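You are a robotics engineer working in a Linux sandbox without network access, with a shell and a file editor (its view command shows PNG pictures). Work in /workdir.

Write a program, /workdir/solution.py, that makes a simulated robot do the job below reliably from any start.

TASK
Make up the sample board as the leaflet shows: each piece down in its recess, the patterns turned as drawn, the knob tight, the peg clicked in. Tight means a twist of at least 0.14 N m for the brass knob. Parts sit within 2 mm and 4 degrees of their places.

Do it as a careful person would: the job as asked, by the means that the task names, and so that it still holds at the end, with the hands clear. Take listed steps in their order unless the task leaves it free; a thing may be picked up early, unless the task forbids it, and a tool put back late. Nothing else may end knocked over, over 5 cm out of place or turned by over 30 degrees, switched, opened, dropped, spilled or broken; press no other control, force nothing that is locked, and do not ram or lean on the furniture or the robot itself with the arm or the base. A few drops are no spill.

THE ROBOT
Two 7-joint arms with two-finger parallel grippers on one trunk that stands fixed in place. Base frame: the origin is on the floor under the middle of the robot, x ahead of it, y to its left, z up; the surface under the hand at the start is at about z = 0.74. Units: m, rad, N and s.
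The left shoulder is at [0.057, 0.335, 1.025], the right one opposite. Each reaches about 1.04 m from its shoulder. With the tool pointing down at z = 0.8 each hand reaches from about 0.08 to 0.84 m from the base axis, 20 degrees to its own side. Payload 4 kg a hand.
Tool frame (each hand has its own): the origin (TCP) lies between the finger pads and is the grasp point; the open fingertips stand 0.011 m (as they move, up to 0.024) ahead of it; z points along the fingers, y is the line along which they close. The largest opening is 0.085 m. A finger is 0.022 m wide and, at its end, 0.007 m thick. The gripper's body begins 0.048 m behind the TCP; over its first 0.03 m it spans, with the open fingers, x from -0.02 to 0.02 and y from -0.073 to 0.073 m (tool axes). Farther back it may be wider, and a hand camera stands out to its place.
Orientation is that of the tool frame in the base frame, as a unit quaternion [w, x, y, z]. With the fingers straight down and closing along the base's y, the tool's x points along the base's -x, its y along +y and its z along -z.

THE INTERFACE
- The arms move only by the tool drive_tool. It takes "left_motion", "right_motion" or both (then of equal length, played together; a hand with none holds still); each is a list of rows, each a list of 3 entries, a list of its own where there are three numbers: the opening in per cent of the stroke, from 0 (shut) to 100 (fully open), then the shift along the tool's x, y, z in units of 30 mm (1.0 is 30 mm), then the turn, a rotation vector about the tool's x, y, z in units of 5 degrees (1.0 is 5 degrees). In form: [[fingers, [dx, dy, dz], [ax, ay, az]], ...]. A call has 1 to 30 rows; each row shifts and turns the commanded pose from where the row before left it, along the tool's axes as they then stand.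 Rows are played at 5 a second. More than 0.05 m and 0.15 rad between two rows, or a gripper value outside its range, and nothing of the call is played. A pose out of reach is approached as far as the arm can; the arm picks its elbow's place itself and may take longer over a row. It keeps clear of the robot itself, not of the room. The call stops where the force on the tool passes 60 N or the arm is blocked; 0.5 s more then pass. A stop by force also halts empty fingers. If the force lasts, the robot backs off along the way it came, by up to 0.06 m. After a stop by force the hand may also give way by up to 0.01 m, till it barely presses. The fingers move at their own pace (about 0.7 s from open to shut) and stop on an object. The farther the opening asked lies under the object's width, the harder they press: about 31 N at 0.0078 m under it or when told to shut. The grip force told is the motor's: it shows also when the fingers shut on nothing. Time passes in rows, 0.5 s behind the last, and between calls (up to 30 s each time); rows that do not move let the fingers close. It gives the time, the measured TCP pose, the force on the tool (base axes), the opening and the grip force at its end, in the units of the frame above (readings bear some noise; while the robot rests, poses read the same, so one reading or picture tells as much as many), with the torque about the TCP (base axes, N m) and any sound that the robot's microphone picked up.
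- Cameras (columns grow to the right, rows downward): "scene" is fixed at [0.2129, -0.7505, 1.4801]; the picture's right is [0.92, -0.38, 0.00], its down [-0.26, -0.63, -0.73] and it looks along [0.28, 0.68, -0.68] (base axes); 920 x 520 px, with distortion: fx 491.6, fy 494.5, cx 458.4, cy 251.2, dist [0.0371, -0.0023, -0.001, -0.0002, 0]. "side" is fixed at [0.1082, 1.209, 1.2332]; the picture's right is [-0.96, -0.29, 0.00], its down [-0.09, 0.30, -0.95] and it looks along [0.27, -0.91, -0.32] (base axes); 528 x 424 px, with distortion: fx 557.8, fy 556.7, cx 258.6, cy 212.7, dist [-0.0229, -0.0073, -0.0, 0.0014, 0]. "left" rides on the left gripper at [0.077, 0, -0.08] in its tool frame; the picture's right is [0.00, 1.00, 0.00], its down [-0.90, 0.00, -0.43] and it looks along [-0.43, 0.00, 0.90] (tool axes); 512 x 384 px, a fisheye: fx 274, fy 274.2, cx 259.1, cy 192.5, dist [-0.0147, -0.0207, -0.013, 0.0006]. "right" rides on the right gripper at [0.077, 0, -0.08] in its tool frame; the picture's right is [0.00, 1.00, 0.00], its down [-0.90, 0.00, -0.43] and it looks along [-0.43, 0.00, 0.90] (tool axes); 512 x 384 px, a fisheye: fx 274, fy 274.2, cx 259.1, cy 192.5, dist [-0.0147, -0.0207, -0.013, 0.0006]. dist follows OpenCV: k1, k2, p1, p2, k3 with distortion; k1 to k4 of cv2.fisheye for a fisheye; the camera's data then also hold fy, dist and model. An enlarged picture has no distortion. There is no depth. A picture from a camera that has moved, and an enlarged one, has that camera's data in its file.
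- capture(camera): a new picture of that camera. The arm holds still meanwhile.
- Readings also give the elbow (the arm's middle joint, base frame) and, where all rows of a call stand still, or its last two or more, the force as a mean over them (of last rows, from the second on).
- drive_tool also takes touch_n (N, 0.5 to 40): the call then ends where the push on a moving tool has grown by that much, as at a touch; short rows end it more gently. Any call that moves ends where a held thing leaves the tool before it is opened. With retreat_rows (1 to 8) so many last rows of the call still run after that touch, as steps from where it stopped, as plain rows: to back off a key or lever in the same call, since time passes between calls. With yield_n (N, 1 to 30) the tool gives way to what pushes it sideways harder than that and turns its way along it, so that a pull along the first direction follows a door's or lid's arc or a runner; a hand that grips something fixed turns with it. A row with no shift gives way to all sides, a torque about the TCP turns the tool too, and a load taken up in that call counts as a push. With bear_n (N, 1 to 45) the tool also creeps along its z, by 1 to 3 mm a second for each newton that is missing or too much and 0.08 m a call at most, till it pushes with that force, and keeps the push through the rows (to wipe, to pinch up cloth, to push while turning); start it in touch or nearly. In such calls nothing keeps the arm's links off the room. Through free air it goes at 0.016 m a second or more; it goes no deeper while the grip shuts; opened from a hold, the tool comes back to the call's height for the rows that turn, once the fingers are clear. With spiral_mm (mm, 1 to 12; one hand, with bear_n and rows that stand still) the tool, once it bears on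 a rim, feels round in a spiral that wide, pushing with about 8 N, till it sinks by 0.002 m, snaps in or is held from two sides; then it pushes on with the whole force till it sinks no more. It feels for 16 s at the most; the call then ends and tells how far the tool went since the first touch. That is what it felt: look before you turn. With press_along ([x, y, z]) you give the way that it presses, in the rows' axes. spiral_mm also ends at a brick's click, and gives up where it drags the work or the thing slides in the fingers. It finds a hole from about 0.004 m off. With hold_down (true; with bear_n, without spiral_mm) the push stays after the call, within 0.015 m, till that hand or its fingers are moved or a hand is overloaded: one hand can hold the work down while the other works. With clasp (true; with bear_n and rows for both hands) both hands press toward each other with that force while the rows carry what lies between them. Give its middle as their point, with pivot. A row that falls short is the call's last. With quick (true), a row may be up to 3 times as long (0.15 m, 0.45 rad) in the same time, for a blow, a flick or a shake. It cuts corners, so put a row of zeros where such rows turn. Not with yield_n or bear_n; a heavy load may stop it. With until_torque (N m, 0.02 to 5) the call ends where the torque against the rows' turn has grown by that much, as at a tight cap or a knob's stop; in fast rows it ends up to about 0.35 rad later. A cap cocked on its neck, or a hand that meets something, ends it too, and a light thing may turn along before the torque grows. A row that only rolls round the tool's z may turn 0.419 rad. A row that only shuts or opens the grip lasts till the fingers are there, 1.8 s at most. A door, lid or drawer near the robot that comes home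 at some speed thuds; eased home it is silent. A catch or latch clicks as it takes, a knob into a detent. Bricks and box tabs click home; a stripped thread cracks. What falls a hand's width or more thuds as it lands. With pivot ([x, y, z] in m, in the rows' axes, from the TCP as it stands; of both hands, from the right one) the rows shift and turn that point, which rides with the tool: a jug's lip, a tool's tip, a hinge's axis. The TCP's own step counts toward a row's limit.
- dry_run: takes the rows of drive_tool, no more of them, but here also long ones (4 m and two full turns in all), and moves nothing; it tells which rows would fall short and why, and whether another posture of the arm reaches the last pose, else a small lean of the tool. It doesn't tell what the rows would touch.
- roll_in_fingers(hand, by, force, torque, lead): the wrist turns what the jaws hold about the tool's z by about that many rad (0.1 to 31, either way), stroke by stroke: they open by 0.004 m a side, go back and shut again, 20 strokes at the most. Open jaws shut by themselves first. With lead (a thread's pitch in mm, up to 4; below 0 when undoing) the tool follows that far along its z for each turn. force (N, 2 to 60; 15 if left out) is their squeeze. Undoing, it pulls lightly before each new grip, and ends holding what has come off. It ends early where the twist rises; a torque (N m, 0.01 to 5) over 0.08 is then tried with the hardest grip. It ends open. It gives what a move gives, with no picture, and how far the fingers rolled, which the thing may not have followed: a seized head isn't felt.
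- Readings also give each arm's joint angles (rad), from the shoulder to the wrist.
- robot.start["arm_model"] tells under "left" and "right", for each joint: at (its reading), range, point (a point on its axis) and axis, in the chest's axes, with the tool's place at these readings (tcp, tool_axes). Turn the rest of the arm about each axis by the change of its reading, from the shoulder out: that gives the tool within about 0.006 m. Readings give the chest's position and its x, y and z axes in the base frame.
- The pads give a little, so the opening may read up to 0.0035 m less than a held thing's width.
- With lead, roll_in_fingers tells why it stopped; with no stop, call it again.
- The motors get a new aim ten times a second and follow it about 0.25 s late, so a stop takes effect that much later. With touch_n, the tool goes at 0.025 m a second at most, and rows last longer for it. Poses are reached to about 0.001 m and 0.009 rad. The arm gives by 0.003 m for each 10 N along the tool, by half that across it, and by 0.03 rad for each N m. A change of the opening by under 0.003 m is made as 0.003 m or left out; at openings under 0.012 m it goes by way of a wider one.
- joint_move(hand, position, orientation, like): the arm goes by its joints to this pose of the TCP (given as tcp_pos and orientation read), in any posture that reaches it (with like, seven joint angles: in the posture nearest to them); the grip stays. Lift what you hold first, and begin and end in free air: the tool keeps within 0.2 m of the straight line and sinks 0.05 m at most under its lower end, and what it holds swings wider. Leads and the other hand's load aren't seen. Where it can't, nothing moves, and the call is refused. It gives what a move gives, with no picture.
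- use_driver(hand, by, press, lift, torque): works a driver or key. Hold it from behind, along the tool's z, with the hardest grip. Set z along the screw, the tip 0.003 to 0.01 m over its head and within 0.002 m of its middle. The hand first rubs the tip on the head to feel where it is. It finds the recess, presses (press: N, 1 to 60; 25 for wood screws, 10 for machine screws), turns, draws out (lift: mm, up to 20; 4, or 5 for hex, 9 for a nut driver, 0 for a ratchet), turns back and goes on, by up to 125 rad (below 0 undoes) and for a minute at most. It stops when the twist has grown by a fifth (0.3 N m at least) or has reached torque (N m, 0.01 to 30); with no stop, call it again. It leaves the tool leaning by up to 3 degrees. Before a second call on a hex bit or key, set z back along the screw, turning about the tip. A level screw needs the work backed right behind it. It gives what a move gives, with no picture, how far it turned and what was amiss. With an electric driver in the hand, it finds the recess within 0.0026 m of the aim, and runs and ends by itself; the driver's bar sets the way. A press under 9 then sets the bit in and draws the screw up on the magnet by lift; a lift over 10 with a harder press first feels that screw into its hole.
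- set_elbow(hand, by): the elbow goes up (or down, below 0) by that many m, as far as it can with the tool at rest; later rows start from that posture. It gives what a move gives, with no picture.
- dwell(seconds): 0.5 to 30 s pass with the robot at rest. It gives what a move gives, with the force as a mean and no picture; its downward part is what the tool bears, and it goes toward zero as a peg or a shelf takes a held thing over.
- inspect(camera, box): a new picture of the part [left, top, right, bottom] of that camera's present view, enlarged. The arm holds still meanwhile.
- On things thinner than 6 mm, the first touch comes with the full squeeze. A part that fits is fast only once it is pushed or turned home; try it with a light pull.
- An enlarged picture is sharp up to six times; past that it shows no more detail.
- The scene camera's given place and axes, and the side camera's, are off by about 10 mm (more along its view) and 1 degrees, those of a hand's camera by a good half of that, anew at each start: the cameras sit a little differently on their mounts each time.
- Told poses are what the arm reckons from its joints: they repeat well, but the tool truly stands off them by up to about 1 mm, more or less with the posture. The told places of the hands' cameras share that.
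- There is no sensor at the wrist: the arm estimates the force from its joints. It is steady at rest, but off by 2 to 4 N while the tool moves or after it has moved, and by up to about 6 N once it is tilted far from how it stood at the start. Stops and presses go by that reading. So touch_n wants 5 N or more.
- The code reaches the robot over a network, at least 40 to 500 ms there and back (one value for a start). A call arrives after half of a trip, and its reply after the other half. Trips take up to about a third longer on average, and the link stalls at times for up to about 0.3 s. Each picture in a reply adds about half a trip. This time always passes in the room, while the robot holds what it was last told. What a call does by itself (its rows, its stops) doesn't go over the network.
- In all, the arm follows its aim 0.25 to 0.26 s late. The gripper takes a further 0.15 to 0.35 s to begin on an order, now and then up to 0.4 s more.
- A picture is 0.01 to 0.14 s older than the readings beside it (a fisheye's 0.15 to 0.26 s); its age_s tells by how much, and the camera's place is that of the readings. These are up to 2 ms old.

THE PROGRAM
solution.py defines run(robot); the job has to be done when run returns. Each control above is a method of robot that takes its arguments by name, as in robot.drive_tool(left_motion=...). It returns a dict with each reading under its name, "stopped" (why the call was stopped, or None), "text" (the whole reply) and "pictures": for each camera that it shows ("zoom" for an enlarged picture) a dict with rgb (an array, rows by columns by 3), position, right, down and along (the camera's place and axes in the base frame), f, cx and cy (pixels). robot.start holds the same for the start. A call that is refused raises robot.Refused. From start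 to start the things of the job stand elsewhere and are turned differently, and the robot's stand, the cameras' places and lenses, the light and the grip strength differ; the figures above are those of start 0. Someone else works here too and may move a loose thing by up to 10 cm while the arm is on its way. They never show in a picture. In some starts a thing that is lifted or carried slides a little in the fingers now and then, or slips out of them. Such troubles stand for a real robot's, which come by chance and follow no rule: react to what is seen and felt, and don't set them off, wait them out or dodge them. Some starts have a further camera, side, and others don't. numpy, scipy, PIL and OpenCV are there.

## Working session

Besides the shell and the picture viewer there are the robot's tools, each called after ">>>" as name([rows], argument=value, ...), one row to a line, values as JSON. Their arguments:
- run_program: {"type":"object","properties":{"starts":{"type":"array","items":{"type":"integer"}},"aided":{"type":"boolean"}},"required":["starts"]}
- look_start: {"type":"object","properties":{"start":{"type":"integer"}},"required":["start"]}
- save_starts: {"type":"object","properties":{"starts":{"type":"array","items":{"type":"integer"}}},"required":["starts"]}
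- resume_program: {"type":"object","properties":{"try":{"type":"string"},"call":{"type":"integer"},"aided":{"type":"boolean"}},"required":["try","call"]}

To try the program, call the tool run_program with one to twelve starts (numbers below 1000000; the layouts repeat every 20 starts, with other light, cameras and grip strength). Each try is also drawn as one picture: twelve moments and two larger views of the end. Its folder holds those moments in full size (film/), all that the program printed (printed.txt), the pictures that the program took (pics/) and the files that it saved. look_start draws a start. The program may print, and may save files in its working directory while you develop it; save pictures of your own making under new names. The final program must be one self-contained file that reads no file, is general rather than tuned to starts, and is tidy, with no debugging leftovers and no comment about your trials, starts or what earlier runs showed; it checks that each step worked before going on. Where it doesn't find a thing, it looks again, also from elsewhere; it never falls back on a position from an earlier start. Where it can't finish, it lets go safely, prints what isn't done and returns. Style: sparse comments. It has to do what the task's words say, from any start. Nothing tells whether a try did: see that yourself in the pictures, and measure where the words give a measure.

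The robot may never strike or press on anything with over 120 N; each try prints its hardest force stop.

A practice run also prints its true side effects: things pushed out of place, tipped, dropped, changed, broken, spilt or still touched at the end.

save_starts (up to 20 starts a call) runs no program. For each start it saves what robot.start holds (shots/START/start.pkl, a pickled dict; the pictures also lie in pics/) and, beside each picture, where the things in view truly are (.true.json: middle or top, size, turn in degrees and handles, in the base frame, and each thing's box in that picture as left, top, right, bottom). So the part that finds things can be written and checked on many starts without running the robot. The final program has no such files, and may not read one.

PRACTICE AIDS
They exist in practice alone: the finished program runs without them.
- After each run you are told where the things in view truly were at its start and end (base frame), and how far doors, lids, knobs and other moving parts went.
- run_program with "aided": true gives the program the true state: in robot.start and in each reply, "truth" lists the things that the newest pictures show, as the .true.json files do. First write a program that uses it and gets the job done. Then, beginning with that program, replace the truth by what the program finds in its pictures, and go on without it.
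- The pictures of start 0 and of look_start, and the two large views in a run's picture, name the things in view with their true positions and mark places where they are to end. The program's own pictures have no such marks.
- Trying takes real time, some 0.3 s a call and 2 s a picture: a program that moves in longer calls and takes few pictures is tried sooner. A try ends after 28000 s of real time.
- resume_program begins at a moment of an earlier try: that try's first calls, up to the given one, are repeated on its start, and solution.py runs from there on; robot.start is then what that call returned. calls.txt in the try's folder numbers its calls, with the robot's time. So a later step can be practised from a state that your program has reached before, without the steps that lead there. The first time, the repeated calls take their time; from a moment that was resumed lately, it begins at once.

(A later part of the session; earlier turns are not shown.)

```bash
cd /workdir/dev && cat p3_vision.py
```

```text
# ---------------------------------------------------------------- pictures

class View:
    """A picture, its camera, and the solids (the hand's own fingers) that stand in it."""

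    def __init__(self, picture, gain=1.0):
        axes = np.column_stack([picture[k] for k in ("right", "down", "along")])
        self.T = pose(Rotation.from_matrix(axes).as_matrix(), picture["position"])
        self.tool, self.blockers, self.gain = None, [], gain
        self.rgb = np.asarray(picture["rgb"], np.uint8)
        self.f = picture["f"]
        self.focal = np.array([self.f, picture.get("fy", self.f)])
        self.centre = np.array([picture["cx"], picture["cy"]])
        self.model, self.dist = picture.get("model"), picture.get("dist")
        self.extent = np.array(self.rgb.shape[1::-1])
        self.cache = {}

    @property
    def eye(self):
        return self.T[:3, 3]

    def pixels(self, local):
        """Pixels of points given in the camera's own frame."""
        xy, depth = local[..., :2], np.maximum(local[..., 2], 1e-4)
        radius = norm(xy) + 1e-12
        out = radius / depth
        if self.model == "fisheye":
            angle = np.arctan(out)
            out = np.where(angle < 1.0, angle * np.polyval([*self.dist[::-1], 1], angle ** 2), 9.0)
        elif self.model:
            out = out * np.polyval([self.dist[1], self.dist[0], 1], np.minimum(out, 1.5) ** 2)
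        return xy * (out / radius)[..., None] * self.focal + self.centre

    def project(self, points):
        return self.pixels((points - self.eye) @ self.T[:3, :3])

    def within(self, uv, margin=2):
        return ((uv > margin) & (uv < self.extent - 1 - margin)).all(-1)

    def outline(self, solids):
        mask = np.zeros(self.rgb.shape[:2], np.uint8)
        for solid, T in solids:
            for part in solid.parts:
                points = apply(T, part)
                if ((points - self.eye) @ self.T[:3, 2]).min() > 5 * MM:
                    hull = cv2.convexHull(np.round(self.project(points) * 4).astype(np.int32))
                    cv2.fillConvexPoly(mask, hull, 1, shift=2)
        return mask

    def clear(self):
        """1 where the hand itself is not in the picture."""
        if "clear" not in self.cache:
            grow = 2 * int(self.f * 0.008) + 3
            self.cache["clear"] = 1 - cv2.dilate(self.outline(self.blockers), np.ones((grow, grow), np.uint8))
        return self.cache["clear"]

    def sees(self, points):
        uv = self.project(points)
        return self.within(uv) & (sample(self.clear(), uv) > 0)

    def lab(self):
        if "lab" not in self.cache:
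            self.cache["lab"] = cv2.cvtColor(np.float32(self.rgb * self.gain / 255), cv2.COLOR_RGB2Lab)
        return self.cache["lab"]

    def gradients(self, level):
        """Channels: the colour gradient at twice its angle (2), and the lightness gradient (2)."""
        if level not in self.cache:
            blurred = cv2.GaussianBlur(self.lab(), (0, 0), 0.7 * 2 ** level)
            gx, gy = (cv2.Scharr(blurred, -1, a, 1 - a, scale=1.6 ** level / 32) for a in (1, 0))
            self.cache[level] = np.dstack([(gx * gx - gy * gy).sum(2), 2 * (gx * gy).sum(2), gx[..., 0], gy[..., 0]])
        return self.cache[level]


def sample(image, uv):
    grid = np.asarray(uv, np.float32).reshape(len(uv), -1, 2)
    return cv2.remap(image, grid, None, cv2.INTER_LINEAR).reshape(uv.shape[:-1] + image.shape[2:])


def raster(T, half_x, half_y, step):
    """Points of a grid in the plane z = 0 of T; rows run along its y, columns along its x."""
    xs, ys = (np.arange(-round(h / step), round(h / step) + 1) * step for h in (half_x, half_y))
    return apply(T, np.dstack(np.meshgrid(xs, ys, [0.0])))


def mosaic(views, points):
    """The median colour of the points over the views, and whether each is seen at all."""
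    layers = np.full((len(views),) + points.shape, np.inf, np.float32)
    for layer, view in zip(layers, views):
        seen = view.sees(points)
        layer[seen] = sample(view.lab(), view.project(points))[seen]
    count = np.isfinite(layers).sum(0)
    layers.sort(axis=0)
    middle = np.take_along_axis(layers, np.stack([np.maximum(count - 1, 0) // 2, count // 2]), 0).mean(0)
    return np.float32(np.where(count > 0, middle, 0)), count[..., 0] > 0


def match_edges(shape, T, view, reach, others):
    """Looks across each visible model edge for a picture edge: Jacobian rows, offsets (m), strengths (0 to 1)."""
    points, tangents = shape.edges(apply(inv(T), view.eye))
    points, tangents = apply(T, points), tangents @ T[:3, :3].T
    keep = view.sees(points) if len(points) else np.zeros(0, bool)
    for solid, place in others:
        back = inv(place)
        keep[keep] = ~solid.hides(apply(back, view.eye), apply(back, points[keep]))
    points, tangents = points[keep], tangents[keep]
    if len(points) < 6:
        return np.zeros((0, 6)), np.zeros(0), np.zeros(0)
    across = np.cross(unit(points - view.eye), tangents)
    weight = norm(across)
    across = unit(across)
    uv = view.project(points)
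    along = unit(view.project(points + 1e-4 * tangents) - uv)
    normal = along[:, ::-1] * (1, -1)
    scale = ((view.project(points + 1e-4 * across) - uv) * normal).sum(1) / 1e-4
    normal *= np.sign(scale)[:, None]
    scale = np.abs(scale) + 1e-6
    span = max(reach * np.median(scale), 2.5)
    steps = np.linspace(-span, span, 21)
    level = int(np.clip(np.log2(span / 5), 0, 2))
    g = sample(view.gradients(level), uv[:, None] + normal[:, None] * steps[:, None])
    nx, ny = normal[:, :1], normal[:, 1:]
    if shape.lit_outside:
        response = 4 * np.maximum(g[..., 2] * nx + g[..., 3] * ny, 0)
    else:
        response = np.sqrt(np.maximum(g[..., 0] * (nx * nx - ny * ny) + g[..., 1] * 2 * nx * ny, 0))
    before, middle, after = response[:, :-2], response[:, 1:-1], response[:, 2:]
    peaks = (middle >= before) * (middle > after) * middle
    best = (np.arange(len(points)), (peaks / (peaks + 10) * (1 - 0.5 * (steps[1:-1] / span) ** 2)).argmax(1))
    strength = peaks ** 2 / (peaks ** 2 + 2.0 ** 2)
    bend = np.minimum(before[best] + after[best] - 2 * middle[best], -1e-6)
    found = steps[1:-1][best[1]] + np.clip((before[best] - after[best]) / (2 * bend), -0.5, 0.5) * span / 10
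    jacobian = np.hstack([across, np.cross(points - T[:3, 3], across)])
    long_enough = weight > 0.3
    return jacobian[long_enough], (found / scale)[long_enough], strength[best][long_enough]


FREE = (0.02, 0.02, 0.02, 0.5, 0.5, 0.5)
RESTING = (0.02, 0.02, 1 * MM, 0.02, 0.02, 0.5)
LEVEL = (0.02, 0.02, 1e-5, 1e-4, 1e-4, 0.5)


def fit(shape, start, views, reaches, slack=FREE, others=(), axes=np.eye(4)):
    """Pulls a shape's edges onto the pictures' edges; returns its pose and the share of edges found.

    reaches: how far (mm) to look for an edge in each round.
    slack: how far the pose is expected to lie from start, along and about the given axes."""
    T, total, support = start, np.zeros(6 + 3 * len(views)), 0.0
    # Each picture may be off by a little, the more so the farther the shape lies from the hand.
    doubt = [1e-5 if len(views) == 1 else 0.3 * MM + 0.004 * norm(v.tool[:3, 3] - T[:3, 3]) for v in views]
    prior = np.diag(1 / np.r_[slack, np.repeat(doubt, 3)])
    prior[:6, :6] = prior[:6, :6] @ np.kron(np.eye(2), axes[:3, :3].T)
    prior = prior.T @ prior
    for reach in np.array(reaches) * MM:
        matches = [match_edges(shape, shift(*off) @ T, v, reach, others) for v, off in zip(views, total[6:].reshape(-1, 3))]
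        J, offset, strength = map(np.concatenate, zip(*matches))
        if len(offset) < 15:
            return start, 0.0
        J = np.hstack([J, block_diag(*[m[0][:, :3] for m in matches])])
        step = np.zeros(len(total))
        for width in (0.6 * reach, 0.35 * reach, 0.25 * reach):
            w = strength / (1 + ((offset - J @ step) / width) ** 2) ** 2 / (3 * width) ** 2
            step = np.linalg.solve((J.T * w) @ J + prior, (J.T * w) @ offset - prior @ total)
        T, total = nudged(T, step[:6]), total + step
        support = np.mean(strength * np.exp(-0.5 * ((offset - J @ step) / max(0.6 * MM, 0.4 * reach)) ** 2))
    return T, support


def best_fit(shape, starts, views, rough=(6, 4, 3), fine=(2, 1.5, 1.2), slack=FREE, others=()):
    """Fits each contour from every start and follows up the best few; returns a pose and its support."""
    def attempt(contour, T, reaches):
        along = turn(heading(T[:3, 0]) * Z)
        narrow = np.minimum(slack, (1, 1, 1, 0.05 if shape.size[1] < 0.02 else 1, 1, 1))
        return (*fit(contour, T, views, reaches, narrow, others, along), contour)

    fits = sorted((attempt(contour, T, rough) for contour in shape.contours for T in starts), key=lambda f: -f[1])
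    fits = [attempt(contour, T, fine) for T, _, contour in fits[:4]]
    rated = [(T, (2 * support + fit(shape, T, views, fine[-1:], (1e-5,) * 6, others)[1]) / 3) for T, support, _ in fits]
    return max(rated, key=lambda f: f[1])


def scan(shape, T, views, span):
    """Slides a shape level about T to where the pictures' edges follow it best; returns that pose and a score."""
    moves = raster(np.eye(4), span, span, 2 * MM).reshape(-1, 3)
    score = np.zeros(len(moves))
    for view in views:
        points, tangents = shape.edges(apply(inv(T), view.eye))
        uv, ahead = (view.project(apply(T, (points + step * tangents)[::3])) for step in (0, 1e-4))
        ax, ay = unit(ahead - uv).T
        level = int(np.clip(np.log2(2 * MM * view.f / norm(T[:3, 3] - view.eye)), 0, 3))
        g = sample(view.gradients(level), uv + (view.project(T[:3, 3] + moves) - view.project(T[:3, 3]))[:, None])
        response = np.sqrt(np.maximum(g[..., 0] * (ay * ay - ax * ax) - g[..., 1] * 2 * ax * ay, 0))
        score += (response / (response + 2.5)).mean(1) / len(views)
    return shift(*moves[score.argmax()]) @ T, score.max()


def find_board(view, guess, span, yaws):
    """Matches the pattern of recesses within span of a guess; returns the pose in this view and its support."""
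    step = 2.5 * MM
    frame = shift(*guess[:3, 3])
    points = raster(frame, span + 0.2, span + 0.2, step / 2)
    uv = view.project(points)
    lab = sample(view.lab(), uv)
    grey = view.within(uv) & (sample(view.clear(), uv) > 0) & (lab[..., 2] < 14) & (lab[..., 0] < 72)
    grey = cv2.erode(grey.astype(np.uint8), np.ones((7, 7), np.uint8))
    lines = np.minimum(cv2.morphologyEx(lab[..., 0], cv2.MORPH_BLACKHAT, np.ones((9, 9), np.uint8)), 8)
    lines = cv2.GaussianBlur(np.where(grey, lines, -1).astype(np.float32), (0, 0), 1.5)[::2, ::2]
    matches = []
    for yaw, scale in itertools.product(heading(guess[:3, 0]) + np.array(yaws) * DEG, (0.95, 1, 1.05)):
        template = np.zeros((161, 161), np.float32)
        for outline in RIMS.outlines:
            corners = apply(turn(yaw * Z), outline)[:, :2] * scale / step + 80
            cv2.polylines(template, [np.round(corners * 8).astype(np.int32)], True, 1, shift=3)
        template = cv2.GaussianBlur(template, (0, 0), 1) - 0.85 * cv2.GaussianBlur(template, (0, 0), 5)
        _, score, _, (column, row) = cv2.minMaxLoc(cv2.matchTemplate(lines, template, cv2.TM_CCORR))
        centre = view.eye + (points[2 * (row + 80), 2 * (column + 80)] - view.eye) / scale
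        matches.append((score / scale, shift(*centre) @ turn(yaw * Z)))
    matches.sort(key=lambda m: -m[0])
    fits = [fit(RIMS, T, [view], (8, 6, 4, 3, 2, 1.5, 1), (0.02, 0.02, 0.02, 0.02, 0.02, 0.1)) for _, T in matches[:4]]
    return max(fits, key=lambda f: f[1])
```

```bash
cd /workdir/dev && cat p4_find.py
```

```text
# ---------------------------------------------------------------- what lies where

class Part:
    def __init__(self, kind, T):
        self.kind, self.shape, self.T = kind, SHAPES[kind], T
        self.flat = isinstance(self.shape, Slab)

    @property
    def place(self):
        return self.T[:3, 3]

    def shows_in(self, views):
        """Whether the part's colours, and its pattern's turn, are seen where it is thought to be."""
        seen = identify(self.shape, self.T, views) if self.flat else self
        return seen is not None and seen.kind == self.kind and np.allclose(seen.T, self.T)


def placed(parts):
    return [(part.shape, part.T) for part in parts]


class Plan:
    """The table as seen from straight above, pieced together from several views."""
    step = 1.5 * MM

    def __init__(self, views, frame, half_x, half_y):
        self.frame, self.points = frame, raster(frame, half_x, half_y, self.step)
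        self.lab, self.seen = mosaic(views, self.points)
        self.chroma = norm(self.lab[..., 1:])
        self.half = int(np.hypot(*self.seen.shape)) // 2

    def turned(self, image, yaw):
        R = turn(yaw * Z)[:2, :2]
        M = np.c_[R, np.array(self.seen.shape[::-1]) // 2 - R @ (self.half, self.half)]
        return cv2.warpAffine(np.float32(image), M, (2 * self.half + 1,) * 2, flags=cv2.INTER_LINEAR | cv2.WARP_INVERSE_MAP)

    def pose_at(self, yaw, column, row):
        return self.frame @ turn(yaw * Z) @ shift((column - self.half) * self.step, (row - self.half) * self.step)

    def rectangles(self, shapes):
        """Places where edges outline one of the shapes: (score, shape, pose), the best first."""
        valid = cv2.erode(np.uint8(self.seen), np.ones((7, 7), np.uint8))[..., None]
        gx, gy = (cv2.Scharr(cv2.GaussianBlur(self.lab, (0, 0), 0.7), -1, a, 1 - a, scale=1 / 32) * valid for a in (1, 0))
        tensor = np.dstack([(gx * gx - gy * gy).sum(2), 2 * (gx * gy).sum(2)])
        found = []
        for yaw in np.arange(0, 180, 3) * DEG:
            g = self.turned(tensor @ compass(2 * yaw)[:2], yaw)
            g = np.sign(g) / (1 + 2.2 / np.sqrt(np.abs(g) + 1e-6))
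            ends = cv2.GaussianBlur(cv2.dilate(g, np.ones((1, 3))), (5, 1), 1)
            sides = cv2.GaussianBlur(cv2.dilate(-g, np.ones((3, 1))), (1, 5), 1)
            for shape in shapes:
                a, b = np.round(shape.size[:2] / self.step / 2).astype(int)
                end, side = cv2.blur(ends, (1, 2 * b - 1)), cv2.blur(sides, (2 * a - 1, 1))
                four = np.array([np.roll(end, a, 1), np.roll(end, -a, 1), np.roll(side, b, 0), np.roll(side, -b, 0)])
                score = (four.mean(0) + four.min(0)) / 2
                found += [(score[r, c], shape, self.pose_at(yaw, c, r)) for r, c in peaks_of(score, 0.3, 11)]
        kept = []
        for score, shape, T in sorted(found, key=lambda f: -f[0]):
            if not any(norm(K[:3, 3] - T[:3, 3]) < 0.02 and (s is shape or best > score + 0.15) for best, s, K in kept):
                kept.append((score, shape, T))
        return kept

    def blobs(self, radius, dark=False):
        """Places that differ from their surroundings all round, the plainest first."""
        r = radius / self.step
        relief = norm(cv2.morphologyEx(self.lab, cv2.MORPH_GRADIENT, np.ones((3, 3))))
        look = cv2.GaussianBlur(np.dstack([self.lab, relief]), (0, 0), r / 8)
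        score = np.min([norm(look - np.roll(look, np.int32(r * compass(a)[:2]), (0, 1)))
                        for a in np.arange(0, 360, 15) * DEG], axis=0)
        score *= cv2.erode(np.uint8(self.seen), np.ones((21, 21))) * (look[..., 0] < 30 if dark else look[..., 2] > 12)
        return [self.points[spot] for spot in peaks_of(score, 5, 2 * int(r / 2) + 1)]


def peaks_of(score, least, apart):
    spots = np.argwhere((score > least) & (score == cv2.dilate(score, np.ones((apart, apart)))))
    return sorted(map(tuple, spots), key=lambda spot: -score[spot])


def identify(shape, T, views):
    """The flat part of this shape whose colours lie at T, or None."""
    points = raster(shift(z=shape.size[2] / 2), *(shape.size[:2] / 2 - 3 * MM), 1.5 * MM)
    lab, seen = mosaic(views, apply(T, points))
    if seen.mean() < 0.4:
        return None
    lab, points = lab[seen], points[seen]
    kinds = [kind for kind in SHAPES if SHAPES[kind] is shape]
    if shape is TILE:
        contrasts = []
        for angle in ANY_TURN:
            disc = norm(points - apply(turn(angle * DEG * Z), TILE.size / 2)) < TILE.size[0]
            contrasts.append(lab[disc, 2].mean() - lab[~disc, 2].mean() if 0.05 < disc.mean() < 0.95 else 0)
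        kinds = ["white"]
        if max(contrasts) > 8:
            kinds, T = ["patterned"], T @ turn(ANY_TURN[np.argmax(contrasts)] * DEG * Z)
    colour = np.median(lab, axis=0)
    off, kind = min((norm((colour - COLOURS[k]) / (8, 3 + 0.05 * COLOURS[k][2], 3 + 0.16 * COLOURS[k][2])), k) for k in kinds)
    return Part(kind, T) if off < 3.2 and (kind != "trim" or colour[2] > 0.33 * (colour[0] + 16)) else None


def jiggled(T, by, angle):
    return [T] + [T @ shift(0, y) @ turn(a * Z) for y in (-by, by) for a in (-angle, angle)]


class Bench:
    """What is known of the table: the board, the mats, the leaflet and the parts."""

    def __init__(self, board):
        self.board, self.mats, self.leaflet = board, [], []
        self.loose, self.fitted = [], []

    @property
    def table(self):
        return self.board[2, 3] - BOARD_HEIGHT

    def parts(self, but=None):
        return [part for part in self.loose + self.fitted if part is not but]

    def solids(self, but=None):
        fixed = [(BOARD, self.board), (STUD, self.board @ STUD_PLACE)] + self.mats + self.leaflet
        return fixed + placed(self.parts(but))

    def on_board(self, part):
        return bool((np.abs(apply(inv(self.board), part.place))[:2] < BOARD.size[:2] / 2).all())

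    def floor(self, points, parts=()):
        """The height of what lies under each point."""
        board = BOARD.heights(self.board, points) - RECESS_DEPTH * RIMS.contain(apply(inv(self.board), points))
        others = [shape.heights(T, points) for shape, T in self.mats + placed(parts)]
        return np.max([board] + others, axis=0).clip(self.table)

    def rests(self, shape, T, parts):
        """The poses in which a slab could lie still at about T."""
        under = raster(shift(*T[:3, 3]) @ turn(heading(T[:3, 0]) * Z), *(shape.size[:2] / 2 - 2 * MM), 2 * MM).reshape(-1, 3)
        under[:, 2] = self.floor(under, [p for p in parts if norm(p.place - T[:3, 3]) < 0.13])
        planes = ConvexHull(np.vstack([under, under * (1, 1, 0)])).equations
        planes = planes[planes[:, 2] > 0.5]
        probes = T[:3, 3] + np.array([0 * X] + [6 * MM * compass(a) for a in np.arange(0, 360, 45) * DEG])
        tops = -(probes[:, :2] @ planes[:, :2].T + planes[:, 3]) / planes[:, 2]
        poses = []
        for index in tops.argmin(1):
            up = planes[index, :3]
            if all(up @ P[:3, 2] < np.cos(4 * DEG) for P in poses):
                P = nudged(T, np.r_[0, 0, tops[0, index] + shape.size[2] / 2 / up[2] - T[2, 3], swing(T[:3, 2], up)])
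                poses.append(P)
        return poses

    def settle(self, shape, guesses, views, parts):
        """The pose of a slab that lies near the guesses; one in which it could rest is preferred."""
        T, support = best_fit(shape, guesses, views)
        resting = best_fit(shape, self.rests(shape, T, parts), views, (4, 3, 2), slack=RESTING)
        return resting if resting[1] > support - 0.12 else (T, support - 0.12)

    def find_leaflet(self, plan, views):
        paper = (plan.chroma < 14) & (plan.lab[..., 0] > 52) & (apply(inv(self.board), plan.points)[..., 1] > 0.13)
        width = round(LEAFLET.size[0] / plan.step)
        template = np.pad(np.ones((14, width), np.float32), ((14, 0), (30, 30)), constant_values=-1)
        matches = []
        for yaw in np.arange(-30, 31, 2) * DEG:
            _, score, _, (c, r) = cv2.minMaxLoc(cv2.matchTemplate(plan.turned(paper, yaw), template, cv2.TM_CCORR))
            matches.append((score / (14 * width), plan.pose_at(yaw, c + 30 + width / 2, r + 14)))
        score, foot = max(matches, key=lambda m: m[0])
        if score > 0.4:
            guess = foot @ shift(z=-14 * MM) @ turn(60 * DEG * X) @ shift(y=LEAFLET.size[1] / 2)
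            self.leaflet = [(LEAFLET, fit(LEAFLET, guess, views, (16, 10, 6, 4), LEVEL)[0])]

    def find_mats(self, plan):
        beside = BOARD.distance(apply(inv(self.board), plan.points)) > 8 * MM
        grey = np.uint8(plan.seen & beside & (plan.chroma < 11) & (abs(plan.lab[..., 0] - 43) < 15))
        count, labels, stats, _ = cv2.connectedComponentsWithStats(cv2.morphologyEx(grey, cv2.MORPH_OPEN, np.ones((7, 7))))
        self.mats = []
        for label in range(1, count):
            if stats[label, cv2.CC_STAT_AREA] * plan.step ** 2 < 0.025:
                continue
            points = plan.points[labels == label][::3]
            boxes = [(np.percentile(apply(turn(-yaw * Z), points)[:, :2], (0.7, 99.3), axis=0), yaw)
                     for yaw in np.arange(0, 90, 0.5) * DEG]
            box, yaw = min(boxes, key=lambda b: np.ptp(b[0], axis=0).sum())
            size = np.ptp(box, axis=0) / MM + 12
            if 200 < size.min() and size.max() < 360:
                T = turn(yaw * Z) @ shift(*box.mean(0), self.table + MAT_HEIGHT / 2)
                self.mats.append((Slab(*size, MAT_HEIGHT / MM, spacing=0.01), T))

    def taken(self, shape, T, parts, margin=-1 * MM):
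        """Whether the shape would lie within one of the parts, or behind the leaflet."""
        middle = apply(T, np.vstack([np.zeros(3), 0.5 * slab(*shape.size / MM)]))
        for sheet, S in self.leaflet:
            x, _, z = apply(inv(S), (*T[:2, 3], self.table))
            if z < 0 and abs(x) < sheet.size[0] / 2:
                return True
        return any(p.shape.distance(apply(inv(p.T), middle)).min() < margin for p in parts)

    def nearest(self, views, place):
        seeing = [v for v in views if v.sees(place[None])[0]
                  and not any(sheet.hides(apply(inv(S), v.eye), apply(inv(S), [place]))[0] for sheet, S in self.leaflet)]
        return sorted(seeing or views, key=lambda v: norm(v.eye - place))[:5]

    def refind(self, part, view):
        """Brings a loose part's pose up to date, or forgets the part if it is no longer there."""
        others = self.parts(but=part)
        if part.flat:
            T, support = self.settle(part.shape, [part.T], [view], others)
        else:
            T, support = best_fit(part.shape, [part.T], [view], slack=(0.01, 0.01, 1 * MM, 0.03, 0.03, 0.1))
        note(' refind', support, (T - part.T)[:3, 3] / MM, tilt(part.T) / DEG, tilt(T) / DEG); keep(fit=T)  #D
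        part.T = T
        if support < 0.45 or not part.shows_in([view]) or self.taken(part.shape, T, self.fitted, -3 * MM):
            self.loose.remove(part)
        return part in self.loose

    def board_in(self, view, others=()):
        """The board's pose as this view shows it, and its support."""
        T, support = fit(RIMS, self.board, [view], (3, 2, 1.5, 1, 1), (3 * MM, 3 * MM, 1 * MM, 0.004, 0.004, 0.01),
                         list(others) + placed(self.parts()))
        note(' board', support, (T - self.board)[:3, 3] / MM, rotvec(T @ inv(self.board)) / MM); keep(board=T)  #D
        return T, support

    def missing(self):
        kinds = [kind for step in STEPS for kind, *_ in step]
        for part in self.parts():
            kinds.remove(part.kind)
        return kinds

    def find_slabs(self, plans, views):
        """Forgets the flat parts that are gone and adds those of the missing ones that the views show."""
        for part in self.loose[:]:
            seeing = [v for v in views if v.sees(apply(part.T, part.shape.corners)).all()]
            if part.flat and seeing and not part.shows_in(seeing):
                self.loose.remove(part)
        known, found = self.parts(), []
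        shapes = {SHAPES[kind] for kind in self.missing() if kind in COLOURS}
        for score, shape, T in itertools.chain(*(plan.rectangles(shapes) for plan in plans if shapes)):
            T = T @ shift(z=-6 * MM)
            if not self.taken(shape, T, known) and identify(shape, T, views):
                near = self.nearest(views, T[:3, 3])
                guesses = [T] if score > 0.7 and shape.size[0] < 0.1 else jiggled(T, 4 * MM, 3 * DEG)
                T, support = self.settle(shape, guesses, near, known)
                part = identify(shape, T, near)
                if part and support > 0.35 and support + score > 0.8 and T[2, 3] > self.table:
                    found.append((support + score, part))
        for merit, part in sorted(found, key=lambda f: -f[0]):
            if part.kind in self.missing() and not self.taken(part.shape, part.T, self.parts()):
                note('  found', part.kind, merit, part.place / MM, tilt(part.T) / DEG)  #D
                self.loose.append(part)

    def find_round(self, kind, place, views, span=0.02):
        """The best pose of the knob or the peg near a place, in any stance, and its support."""
        shape = SHAPES[kind]
        turns = [turn(yaw * DEG * Z) @ end for yaw in (range(0, 90, 18) if kind == "peg" else (0,)) for end in (np.eye(4), DOWN)]
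        turns += [turn(yaw * DEG * Z) @ turn(-lean * DEG * Y)
                  for lean, step in ((25, 45), (55, 24), (LYING[kind], 15), (120, 24), (150, 45)) for yaw in range(0, 360, step)]
        under = self.floor(raster(shift(*place), span, span, 5 * MM).reshape(-1, 3), self.parts())
        scans = [scan(shape, shift(*place[:2], floor - lowest([(shape, T)])) @ T, views, span)
                 for floor in np.unique(np.percentile(under, (5, 50, 95), method="nearest").round(3)) for T in turns]
        scans.sort(key=lambda s: -s[1])
        fits = [fit(shape, T, views, (5, 4, 3, 2.5, 2, 1.5, 1.5, 1.2)) for T, _ in scans[:10]]
        T, support = max(fits, key=lambda f: f[1] - (lowest([(shape, f[0])]) < self.table - 7 * MM))
        return shift(z=max(0, self.table - lowest([(shape, T)]))) @ T, support

    def leads(self, kind, plan, views):
        """Where the knob or the peg may be, the likeliest place first."""
        places = [p for p in plan.blobs(0.032, dark=kind == "peg") if not self.taken(STUD, shift(*p), self.loose, 10 * MM)]
        places.sort(key=lambda p: self.taken(STUD, shift(*p), self.fitted, 3 * MM) or p[0] < self.board[0, 3] - 0.2)
        fits = [self.find_round(kind, place, self.nearest(views, place)) for place in places[:6]]
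        fits = sorted(((T, support - 0.04 * rank) for rank, (T, support) in enumerate(fits)), key=lambda f: -f[1])
        note('  leads', kind, [(T[:3, 3] / MM, round(tilt(T) / DEG), round(float(s), 2)) for T, s in fits])  #D
        return [T[:3, 3] for T, _ in fits[:3]]
```

```bash
cd /workdir/dev && cat p5_hand.py p6_plan.py
```

```text
# ---------------------------------------------------------------- the arms

UPPER_ARM, FOREARM, WRIST_TO_TCP = 0.4208, 0.3143, 0.3095
ROLL_LIMIT = np.pi + 0.12


class Trouble(Exception):
    """A step did not work out; `place` is where things may now lie otherwise than thought."""

    def __init__(self, message, place=None):
        super().__init__(message)
        self.place = place


def tool_pose(place, facing, lean=(0, 0, 0)):
    """The tool pointing down with its camera toward the heading `facing`, then leant by a rotation vector."""
    return shift(*place) @ turn(lean) @ turn((facing + np.pi) * Z) @ DOWN


def lean_and_facing(T):
    lean = swing(-Z, T[:3, 2])
    return lean, heading(turn(-lean)[:3, :3] @ T[:3, 0])


class Hand:
    def __init__(self, robot, name):
        self.robot, self.name = robot, name
        self.side = 1 if name == "left" else -1
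        self.shoulder = np.add(robot.start["chest position"], robot.start["arm_model"][name]["point"][1])
        self.correction, self.gain = np.eye(4), 1.0
        self.part, self.hold, self.grasp = None, None, None
        self.biases, self.heard, self.parked = [np.zeros(3)], "", False
        self.read(robot.start)
        self.aim, self.width = self.at, STROKE

    def read(self, reply):
        w, x, y, z = reply[f"{self.name}_orientation"]
        self.reading = pose(Rotation.from_quat([x, y, z, w]).as_matrix(), reply[f"{self.name}_tcp_pos"])
        self.at = nudged(self.reading, np.r_[0, 0, 0, np.mean(self.biases, axis=0)])
        self.opening = reply[f"{self.name}_opening"]
        self.force = np.array(reply[f"{self.name}_force"])  #D
        self.heard += str(reply.get("heard") or "")
        self.last_joint = -self.side * reply[f"{self.name}_joint angles"][6]

    def solids(self, tool):
        held = [(self.part.shape, tool @ self.grasp)] if self.part else []
        return hand_solids(tool, self.opening if self.part else self.width) + held

    def posture(self, T):
        """Stretch of the arm, bend of the wrist, roll of the last joint and twist of the forearm, with the elbow up."""
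        arm = apply(T, -WRIST_TO_TCP * Z) - self.shoulder
        stretch, out = norm(arm), unit(arm)
        up = unit(Z - out[2] * out)
        cos = np.clip((stretch ** 2 + FOREARM ** 2 - UPPER_ARM ** 2) / (2 * stretch * FOREARM), -1, 1)
        sin = np.sqrt(1 - cos ** 2)
        forearm = (cos * out - sin * up) @ T[:3, :3]
        twist = np.arctan2(compass(heading(out) + np.pi / 2) @ T[:3, 2], -(sin * out + cos * up) @ T[:3, 2])
        return stretch, np.arccos(np.clip(forearm[2], -1, 1)), heading(forearm), twist

    def strain(self, T):
        """0 for an easy pose, infinite for one out of reach."""
        stretch, bend, roll, twist = self.posture(T)
        if not (0.27 < stretch < 0.722 and 0.2 < bend < 1.95 and abs(twist) < 1.2):
            return np.inf
        return (max(0, stretch - 0.69) / 0.03 + max(0, abs(roll) - 2.6) / 0.5
                + max(0, 0.5 - bend, bend - 1.75) / 0.2 + twist ** 2)

    def route(self, goals, step=0.045, spin=0.14):
        """Poses row by row through the goals, turning the way round that the last joint allows."""
        poses, start = [], self.aim
        roll = self.last_joint + wrap(self.posture(start)[2] - self.last_joint)
        for goal in goals:
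            (lean0, facing0), (lean1, facing1) = lean_and_facing(start), lean_and_facing(goal)
            way = goal[:3, 3] - start[:3, 3]
            if poses and np.allclose(goal, start):
                continue

            def between(t, turned):
                return tool_pose(start[:3, 3] + t * way, facing0 + turned, lean0 + t * (lean1 - lean0))

            options = []
            for sweep in wrap(facing1 - facing0) + np.array([0, 2, -2]) * np.pi:
                rolls = np.unwrap([roll] + [self.posture(between(t, t * sweep))[2] for t in np.linspace(0, 1, 9)])
                beyond = abs(rolls[-1]) > (ROLL_LIMIT + 0.25 if abs(sweep) < 0.3 and norm(way[:2]) < 0.06 else np.pi)
                options.append((beyond, abs(sweep), sweep, rolls[-1]))
            _, _, sweep, roll = min(options)
            leaning = norm(lean1 - lean0)
            n = int(max(norm(way) / step, leaning / (0.7 * spin))) + 1
            blended = np.clip(sweep, -(n * spin - leaning), n * spin - leaning)
            rolling = int(np.ceil(abs(sweep - blended) / (2.7 * spin)))
            steps = [(1 / n, blended / n)] * n
            steps[n // 2:n // 2] = [(0, (sweep - blended) / max(rolling, 1))] * rolling
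            poses += [between(t, turned) for t, turned in np.cumsum(steps, axis=0)]
            start = goal
        return poses

    def rows(self, poses):
        steps = [inv(a) @ b for a, b in zip([self.aim] + poses, poses)]
        percent = float(min(100 * self.width / STROKE, 100))
        return [[percent, (s[:3, 3] / 0.03).round(6).tolist(), (rotvec(s) / (5 * DEG)).round(6).tolist()] for s in steps]

    def play(self, poses, **options):
        """Drives through the poses and returns the last reply."""
        for first in range(0, len(poses), 30):
            chunk = poses[first:first + 30]
            reply = self.robot.drive_tool(**{f"{self.name}_motion": self.rows(chunk)}, **options)
            self.read(reply)
            miss = np.r_[self.at[:3, 3] - chunk[-1][:3, 3], rotvec(self.at @ inv(chunk[-1]))]
            short = reply["stopped"] or not self.is_at(chunk[-1])
            # Rows add to the commanded pose, about which the reached pose scatters.
            self.aim = self.at if short else nudged(chunk[-1], 0.3 * miss)
            if self.part and self.opening < self.hold.width - 5.5 * MM:
                lost, self.part = self.part, None
                raise Trouble(f"the {lost.kind} slipped out of the fingers", apply(self.at, self.grasp[:3, 3]))
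            if short:
                break
        return reply

    def is_at(self, T):
        miss = inv(T) @ self.at
        return norm(miss[:3, 3]) < 4 * MM and norm(rotvec(miss)) < 0.04

    def move(self, *goals):
        for _ in range(3):
            reply = self.play(self.route(goals) + [goals[-1]])
            if self.is_at(goals[-1]):
                return
            note('  short', self.name, (self.at - goals[-1])[:3, 3] / MM, rotvec(inv(goals[-1]) @ self.at) / DEG, reply['stopped'], np.array(reply[self.name + '_joint angles']), np.array(self.posture(self.at)) * 100)  #D
            if reply["stopped"] or norm((self.at - goals[-1])[:3, 3]) > 0.03:
                break
            goals = goals[-1:]
        raise Trouble(f"the {self.name} hand was held up on its way")

    def feel(self, goal, force=5.0, step=2 * MM):
        """Goes toward the goal until something is touched; tells whether it was."""
        return bool(self.play(self.route([goal], step, 0.03), touch_n=force)["stopped"])

    def grip(self, width):
        self.width = float(np.clip(width, 0, STROKE))
        self.play([self.aim] * 2)

    def let_go(self):
        spare, self.part = 6 * MM if self.part.flat else 12 * MM, None
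        self.grip(self.opening + spare)

    def roll(self, turns, torque):
        """Screws what is between the fingers, on or off; tells whether the twist rose to the torque."""
        reply = self.robot.roll_in_fingers(hand=self.name, by=2 * np.pi * turns, lead=float(np.sign(turns)), torque=torque)
        self.read(reply)
        self.aim, self.width = self.at, self.opening
        return "torque asked" in (reply["stopped"] or "")

    def camera(self, tool):
        return tool @ MOUNT @ self.correction

    def look(self, point, radius):
        """An enlarged picture of what lies within the radius about a point."""
        wide = View(self.robot.start["pictures"][self.name])
        local = apply(inv(self.camera(self.at)), point)
        middle, half = wide.pixels(local), wide.f * np.arctan(radius / norm(local))
        middle = np.clip(middle, half, wide.extent - half)
        box = [int(v) for v in np.r_[middle - half, middle + half]]
        picture = self.robot.inspect(camera=self.name, box=box)["pictures"]["zoom"]
        view = View(picture, self.gain)
        # The camera's axes are told more finely than the tool's.
        view.tool = pose(view.T[:3, :3] @ MOUNT[:3, :3].T, self.at[:3, 3])
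        self.biases.append(rotvec(view.tool @ inv(self.reading)))
        view.T, view.blockers = self.camera(view.tool), hand_solids(view.tool, self.opening)
        return view

    def within_reach(self, T, reach=0.705):
        """The pose, drawn toward the shoulder as far as need be."""
        inward = unit((self.shoulder - T[:3, 3]) * (1, 1, 0))
        for _ in range(120):
            if self.posture(T)[0] < reach:
                break
            T = shift(*0.005 * inward) @ T
        return T

    def over(self, place, roll):
        """The tool upright at a place, its last joint at the given roll."""
        return self.within_reach(tool_pose(place, heading(place - self.shoulder) + roll))

    def rise(self, by):
        self.move(self.within_reach(shift(z=by) @ self.aim, 0.728))


# ---------------------------------------------------------------- ways to hold and to place

PICK_SPARES, PLACE_SPARES = (16, 10, 6), (5,)


class Hold:
    """A way to grip a part: the tool's pose in the part's frame.

    The tool is turned `about` the part's z and leans by `lean` (degrees) about the line between the pads,
    which passes through `pinch`. The fingertips end at `tips` from there, along the tool's x and z (mm)."""

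    def __init__(self, about, lean, width, pinch, tips, cost, final):
        self.T = (turn(about * DEG * Z) @ shift(*np.array(pinch) * MM) @ turn(lean * DEG * Y) @ DOWN
                  @ shift(tips[0] * MM, 0, tips[1] * MM - tip_length(width)))
        self.lean, self.width, self.cost, self.final = lean, width, cost, final


def flat_holds(shape):
    length, width, height = shape.size
    for about, (along, across) in zip(ANY_TURN, ((length, width), (width, length)) * 2):
        for lean, off in itertools.product((0, 10, -10, 20, -20, 33, -33) if across < 0.075 else (), (0, 1, -1)):
            final = abs(lean) <= 20
            depth = (6 if final else 9) - 11 * abs(np.sin(lean * DEG))
            pinch = (off * max(9, along / MM / 8) - 5 * np.sign(lean), 0, height / MM / 2 - depth)
            yield Hold(about, lean, across, pinch, (0, 0), abs(lean) / 10 + abs(off), final)


def round_holds(kind):
    """The steep holds among them serve to stand a part up, a quarter turn at a time."""
    for leans, width, height, (aside, ahead), cost in ROUND_HOLDS[kind]:
        for lean, about in itertools.product({*leans, *np.negative(leans)}, range(0, 360, 90 if width == 16 else 30)):
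            # The peg is put in only with its foot in the camera's sight.
            final = lean in (0, -15)
            yield Hold(about, lean, width * MM, (0, 0, height), (np.sign(lean) * aside, ahead), cost, final)


# Leans, width, height of the pinch, fingertips, cost.
ROUND_HOLDS = {
    "knob": [((0, 25, 35, 45, 60, 85), 32, 6, (0, 7.5), 0), ((135, 180), 18, -12, (2, 5.5), 0)],
    "peg": [((0, 82), 24, 16, (0, 8), 0), ((15,), 24, 16, (0, 8), 1.5), ((30, 40, 50), 24, 16, (-3.5, 6), 0),
            ((40, 50), 24, 16, (-3.5, 4), 5), ((60, 82, 105), 16, -6, (0, 5), 1), ((135, 180), 16, -13, (6, 4), 0)],
}
HOLDS = {kind: list(round_holds(kind) if kind in ROUND_HOLDS else flat_holds(SHAPES[kind])) for kind in SHAPES}


class Slot:
    def __init__(self, kind, u, v, turns):
        self.kind, self.part = kind, None
        height = -SHAPES[kind].corners[:, 2].min() - (0 if kind == "knob" else RECESS_DEPTH)
        self.seats = [shift(u * MM, v * MM, height) @ turn(angle * DEG * Z) for angle in turns]


def backed(tool, by):
    return tool @ shift(z=-by)


def crowding(bench, part, tool, width, spares):
    """How tight it is round the open fingers (0 for roomy, infinite for no room), and the opening to use."""
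    near = [(s, T) for s, T in bench.solids(part) if s is LEAFLET or s.distance(apply(inv(T), tool[:3, 3])) < 0.2]
    options = [(2 * (4 / side - 1) + 2 * (spares[0] / spare - 1), side * MM, min(width + spare * MM, STROKE))
               for spare in spares for side in (4, 2.5, 1.2)]
    for cost, side, opening in sorted(options):
        poses = [shift(*side * compass(a * DEG)) @ tool for a in ANY_TURN] + [backed(tool, d) for d in (0.015, 0.05)]
        sweep = [hand_solids(T, opening) for T in poses] + [hand_solids(tool, width), [(PALM, shift(z=-5 * MM) @ tool)]]
        if all(lowest(solids) > bench.table + 0.2 * MM and gap(solids, near, MM) > 0.2 * MM for solids in sweep):
            return cost, opening
    return np.inf, STROKE


def cheapest(options, surcharge):
    """The option of least cost plus surcharge, working out as few surcharges as may be; None if all are infinite."""
    best, least = None, np.inf
    for option in sorted(options, key=lambda o: o[0]):
        if option[0] >= least:
            break
        total = option[0] + surcharge(*option[1:])
        if total < least:
            best, least = option[1:], total
    return best


class Planner:
    """Chooses the next move toward filling one of some slots of one kind, with the bench as it is now."""

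    def __init__(self, bench, hands, slots, daring=False):
        self.bench, self.hands, self.slots, self.kind, self.daring = bench, hands, slots, slots[0].kind, daring
        self.pick_cost, self.seatings = functools.cache(self.pick_cost), functools.cache(self.seatings)

    @staticmethod
    def effort(hand, tool):
        slant = np.pi - tilt(tool)
        return hand.strain(tool) + 4 * slant ** 2 if slant < 1 and abs(tool[2, 1]) < 0.6 else np.inf

    def grips(self, kind, T):
        """The holds in which a hand can reach a part that lies at T, with their costs."""
        for hand, hold in itertools.product(self.hands, HOLDS[kind]):
            cost = hold.cost + self.effort(hand, T @ hold.T) + 0.5 * hand.parked
            if cost < np.inf:
                yield cost, hand, hold

    def pick_cost(self, part, hold):
        cost = crowding(self.bench, part, part.T @ hold.T, hold.width, PICK_SPARES)[0]
        return cost if cost < 4 or self.daring else np.inf

    def seatings(self, hand, hold):
        """The seats to which a hand can bring a part in this hold, with their costs."""
        tools = [(self.bench.board @ seat @ hold.T, slot, seat) for slot in self.slots for seat in slot.seats if hold.final]
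        options = [(hand.strain(tool) + norm(tool[:3, 3] - hand.shoulder), slot, seat) for tool, slot, seat in tools]
        return [option for option in options if option[0] < np.inf]

    def direct(self):
        """The easiest way to take a part straight to a slot: hand, part, hold, slot and seat; or None."""
        bench, options = self.bench, []
        for part in (p for p in bench.loose if p.kind == self.kind):
            for cost, hand, hold in self.grips(part.kind, part.T):
                cost, roll = cost - 10 * bench.on_board(part), hand.posture(part.T @ hold.T)[2]
                options += [(cost + more + abs(hand.posture(bench.board @ seat @ hold.T)[2] - roll) / 10, hand, part, hold, slot, seat)
                            for more, slot, seat in self.seatings(hand, hold)]

        def surcharge(hand, part, hold, slot, seat):
            T, in_the_way = bench.board @ seat, placed(p for p in bench.loose if p is not part)
            if self.pick_cost(part, hold) == np.inf or gap([(part.shape, shift(z=6 * MM) @ T)], in_the_way) < MM:
                return np.inf
            return self.pick_cost(part, hold) + crowding(bench, part, T @ hold.T, hold.width, PLACE_SPARES)[0]
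        return cheapest(options, surcharge)

    def resting_places(self, part):
        """Roomy places on the mats, as parts in the stances worth having, with their costs."""
        bench = self.bench
        mats = [(T @ shift(z=MAT_HEIGHT / 2), mat.size[:2] / 2 - 0.05) for mat, T in bench.mats]
        beside = [(bench.board @ shift(u, 0, -BOARD_HEIGHT), (0.04, 0.08)) for u in (-0.28, 0.28)]
        spots = np.vstack([raster(T, *half, 0.04).reshape(-1, 3) for T, half in mats or beside])
        things = [(BOARD, bench.board)] + bench.leaflet + placed(bench.parts(but=part))
        room = np.min([s.distance(apply(inv(T), spots + 5 * MM * Z)) for s, T in things], axis=0) - norm(part.shape.size[:2]) / 2
        stances = [(0, np.eye(4))]
        if not part.flat:
            stances += [(20, turn(-LYING[part.kind] * DEG * Y) @ turn(a * DEG * Z)) for a in (0, 180)] + [(40, DOWN)]
        turns = [(cost, turn(yaw * DEG * Z) @ T) for cost, T in stances for yaw in range(0, 360, 30)]
        turns = [(cost, shift(z=-lowest([(part.shape, T)])) @ T) for cost, T in turns]
        return [(cost + 100 * max(0, 0.05 - free) + norm(spot - part.place), Part(part.kind, shift(*spot) @ T))
                for spot, free in zip(spots, room) if free > 5 * MM for cost, T in turns]

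    def outlook(self, part):
        """0 if a part that lies so can be fitted or stood up next, or is not wanted yet."""
        if part.kind != self.kind or tilt(part.T) > 2:
            return 0
        useful = self.seatings if tilt(part.T) < 0.5 else lambda _, hold: 30 < abs(hold.lean) < 50
        return 0 if any(cost < 6 and useful(hand, hold) for cost, hand, hold in self.grips(part.kind, part.T)) else 50

    def detour(self, part, grips):
        """The best way to put a part down elsewhere: hand, hold and the part's pose there; or None."""
        places, outlook, options = self.resting_places(part), functools.cache(self.outlook), []
        for cost, hand, hold in grips:
            # Turned about its own axis, the part lies down with the fingers on either side.
            spin = turn((np.pi / 2 - heading(hold.T[:3, 1])) * Z)
            options += [(cost + more + self.effort(hand, rest.T @ spin @ hold.T), hand, hold, rest.T @ spin, rest)
                        for more, rest in places]

        def surcharge(hand, hold, T, rest):
            return outlook(rest) + crowding(self.bench, part, T @ hold.T, hold.width, (12,))[0]
        choice = cheapest(options, surcharge)
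        return choice and choice[:3]

    def preparation(self):
        """A move that clears the way, stands the part up or brings it in reach: part, hand, hold and pose; or None."""
        loose = self.bench.loose
        wanted = [p for p in loose if p.kind == self.kind]
        fingers = [solid for p in wanted for _, _, hold in sorted(self.grips(p.kind, p.T), key=lambda g: g[0])[:4]
                   for solid in hand_solids(p.T @ hold.T, hold.width + 12 * MM)]
        neighbours = [p for p in loose if gap(fingers, placed([p])) < 4 * MM]
        for part in dict.fromkeys([p for p in loose if self.bench.on_board(p)] + wanted + neighbours):
            groups = {}
            for grip in self.grips(part.kind, part.T):
                groups.setdefault((grip[1], grip[2].lean), []).append((grip[0], *grip))
            grips = [cheapest(group, lambda _, __, hold: self.pick_cost(part, hold)) for group in groups.values()]
            grips = [(cost + self.pick_cost(part, hold), hand, hold) for cost, hand, hold in filter(None, grips)]
            if choice := self.detour(part, grips):
                return part, *choice
        return None
```

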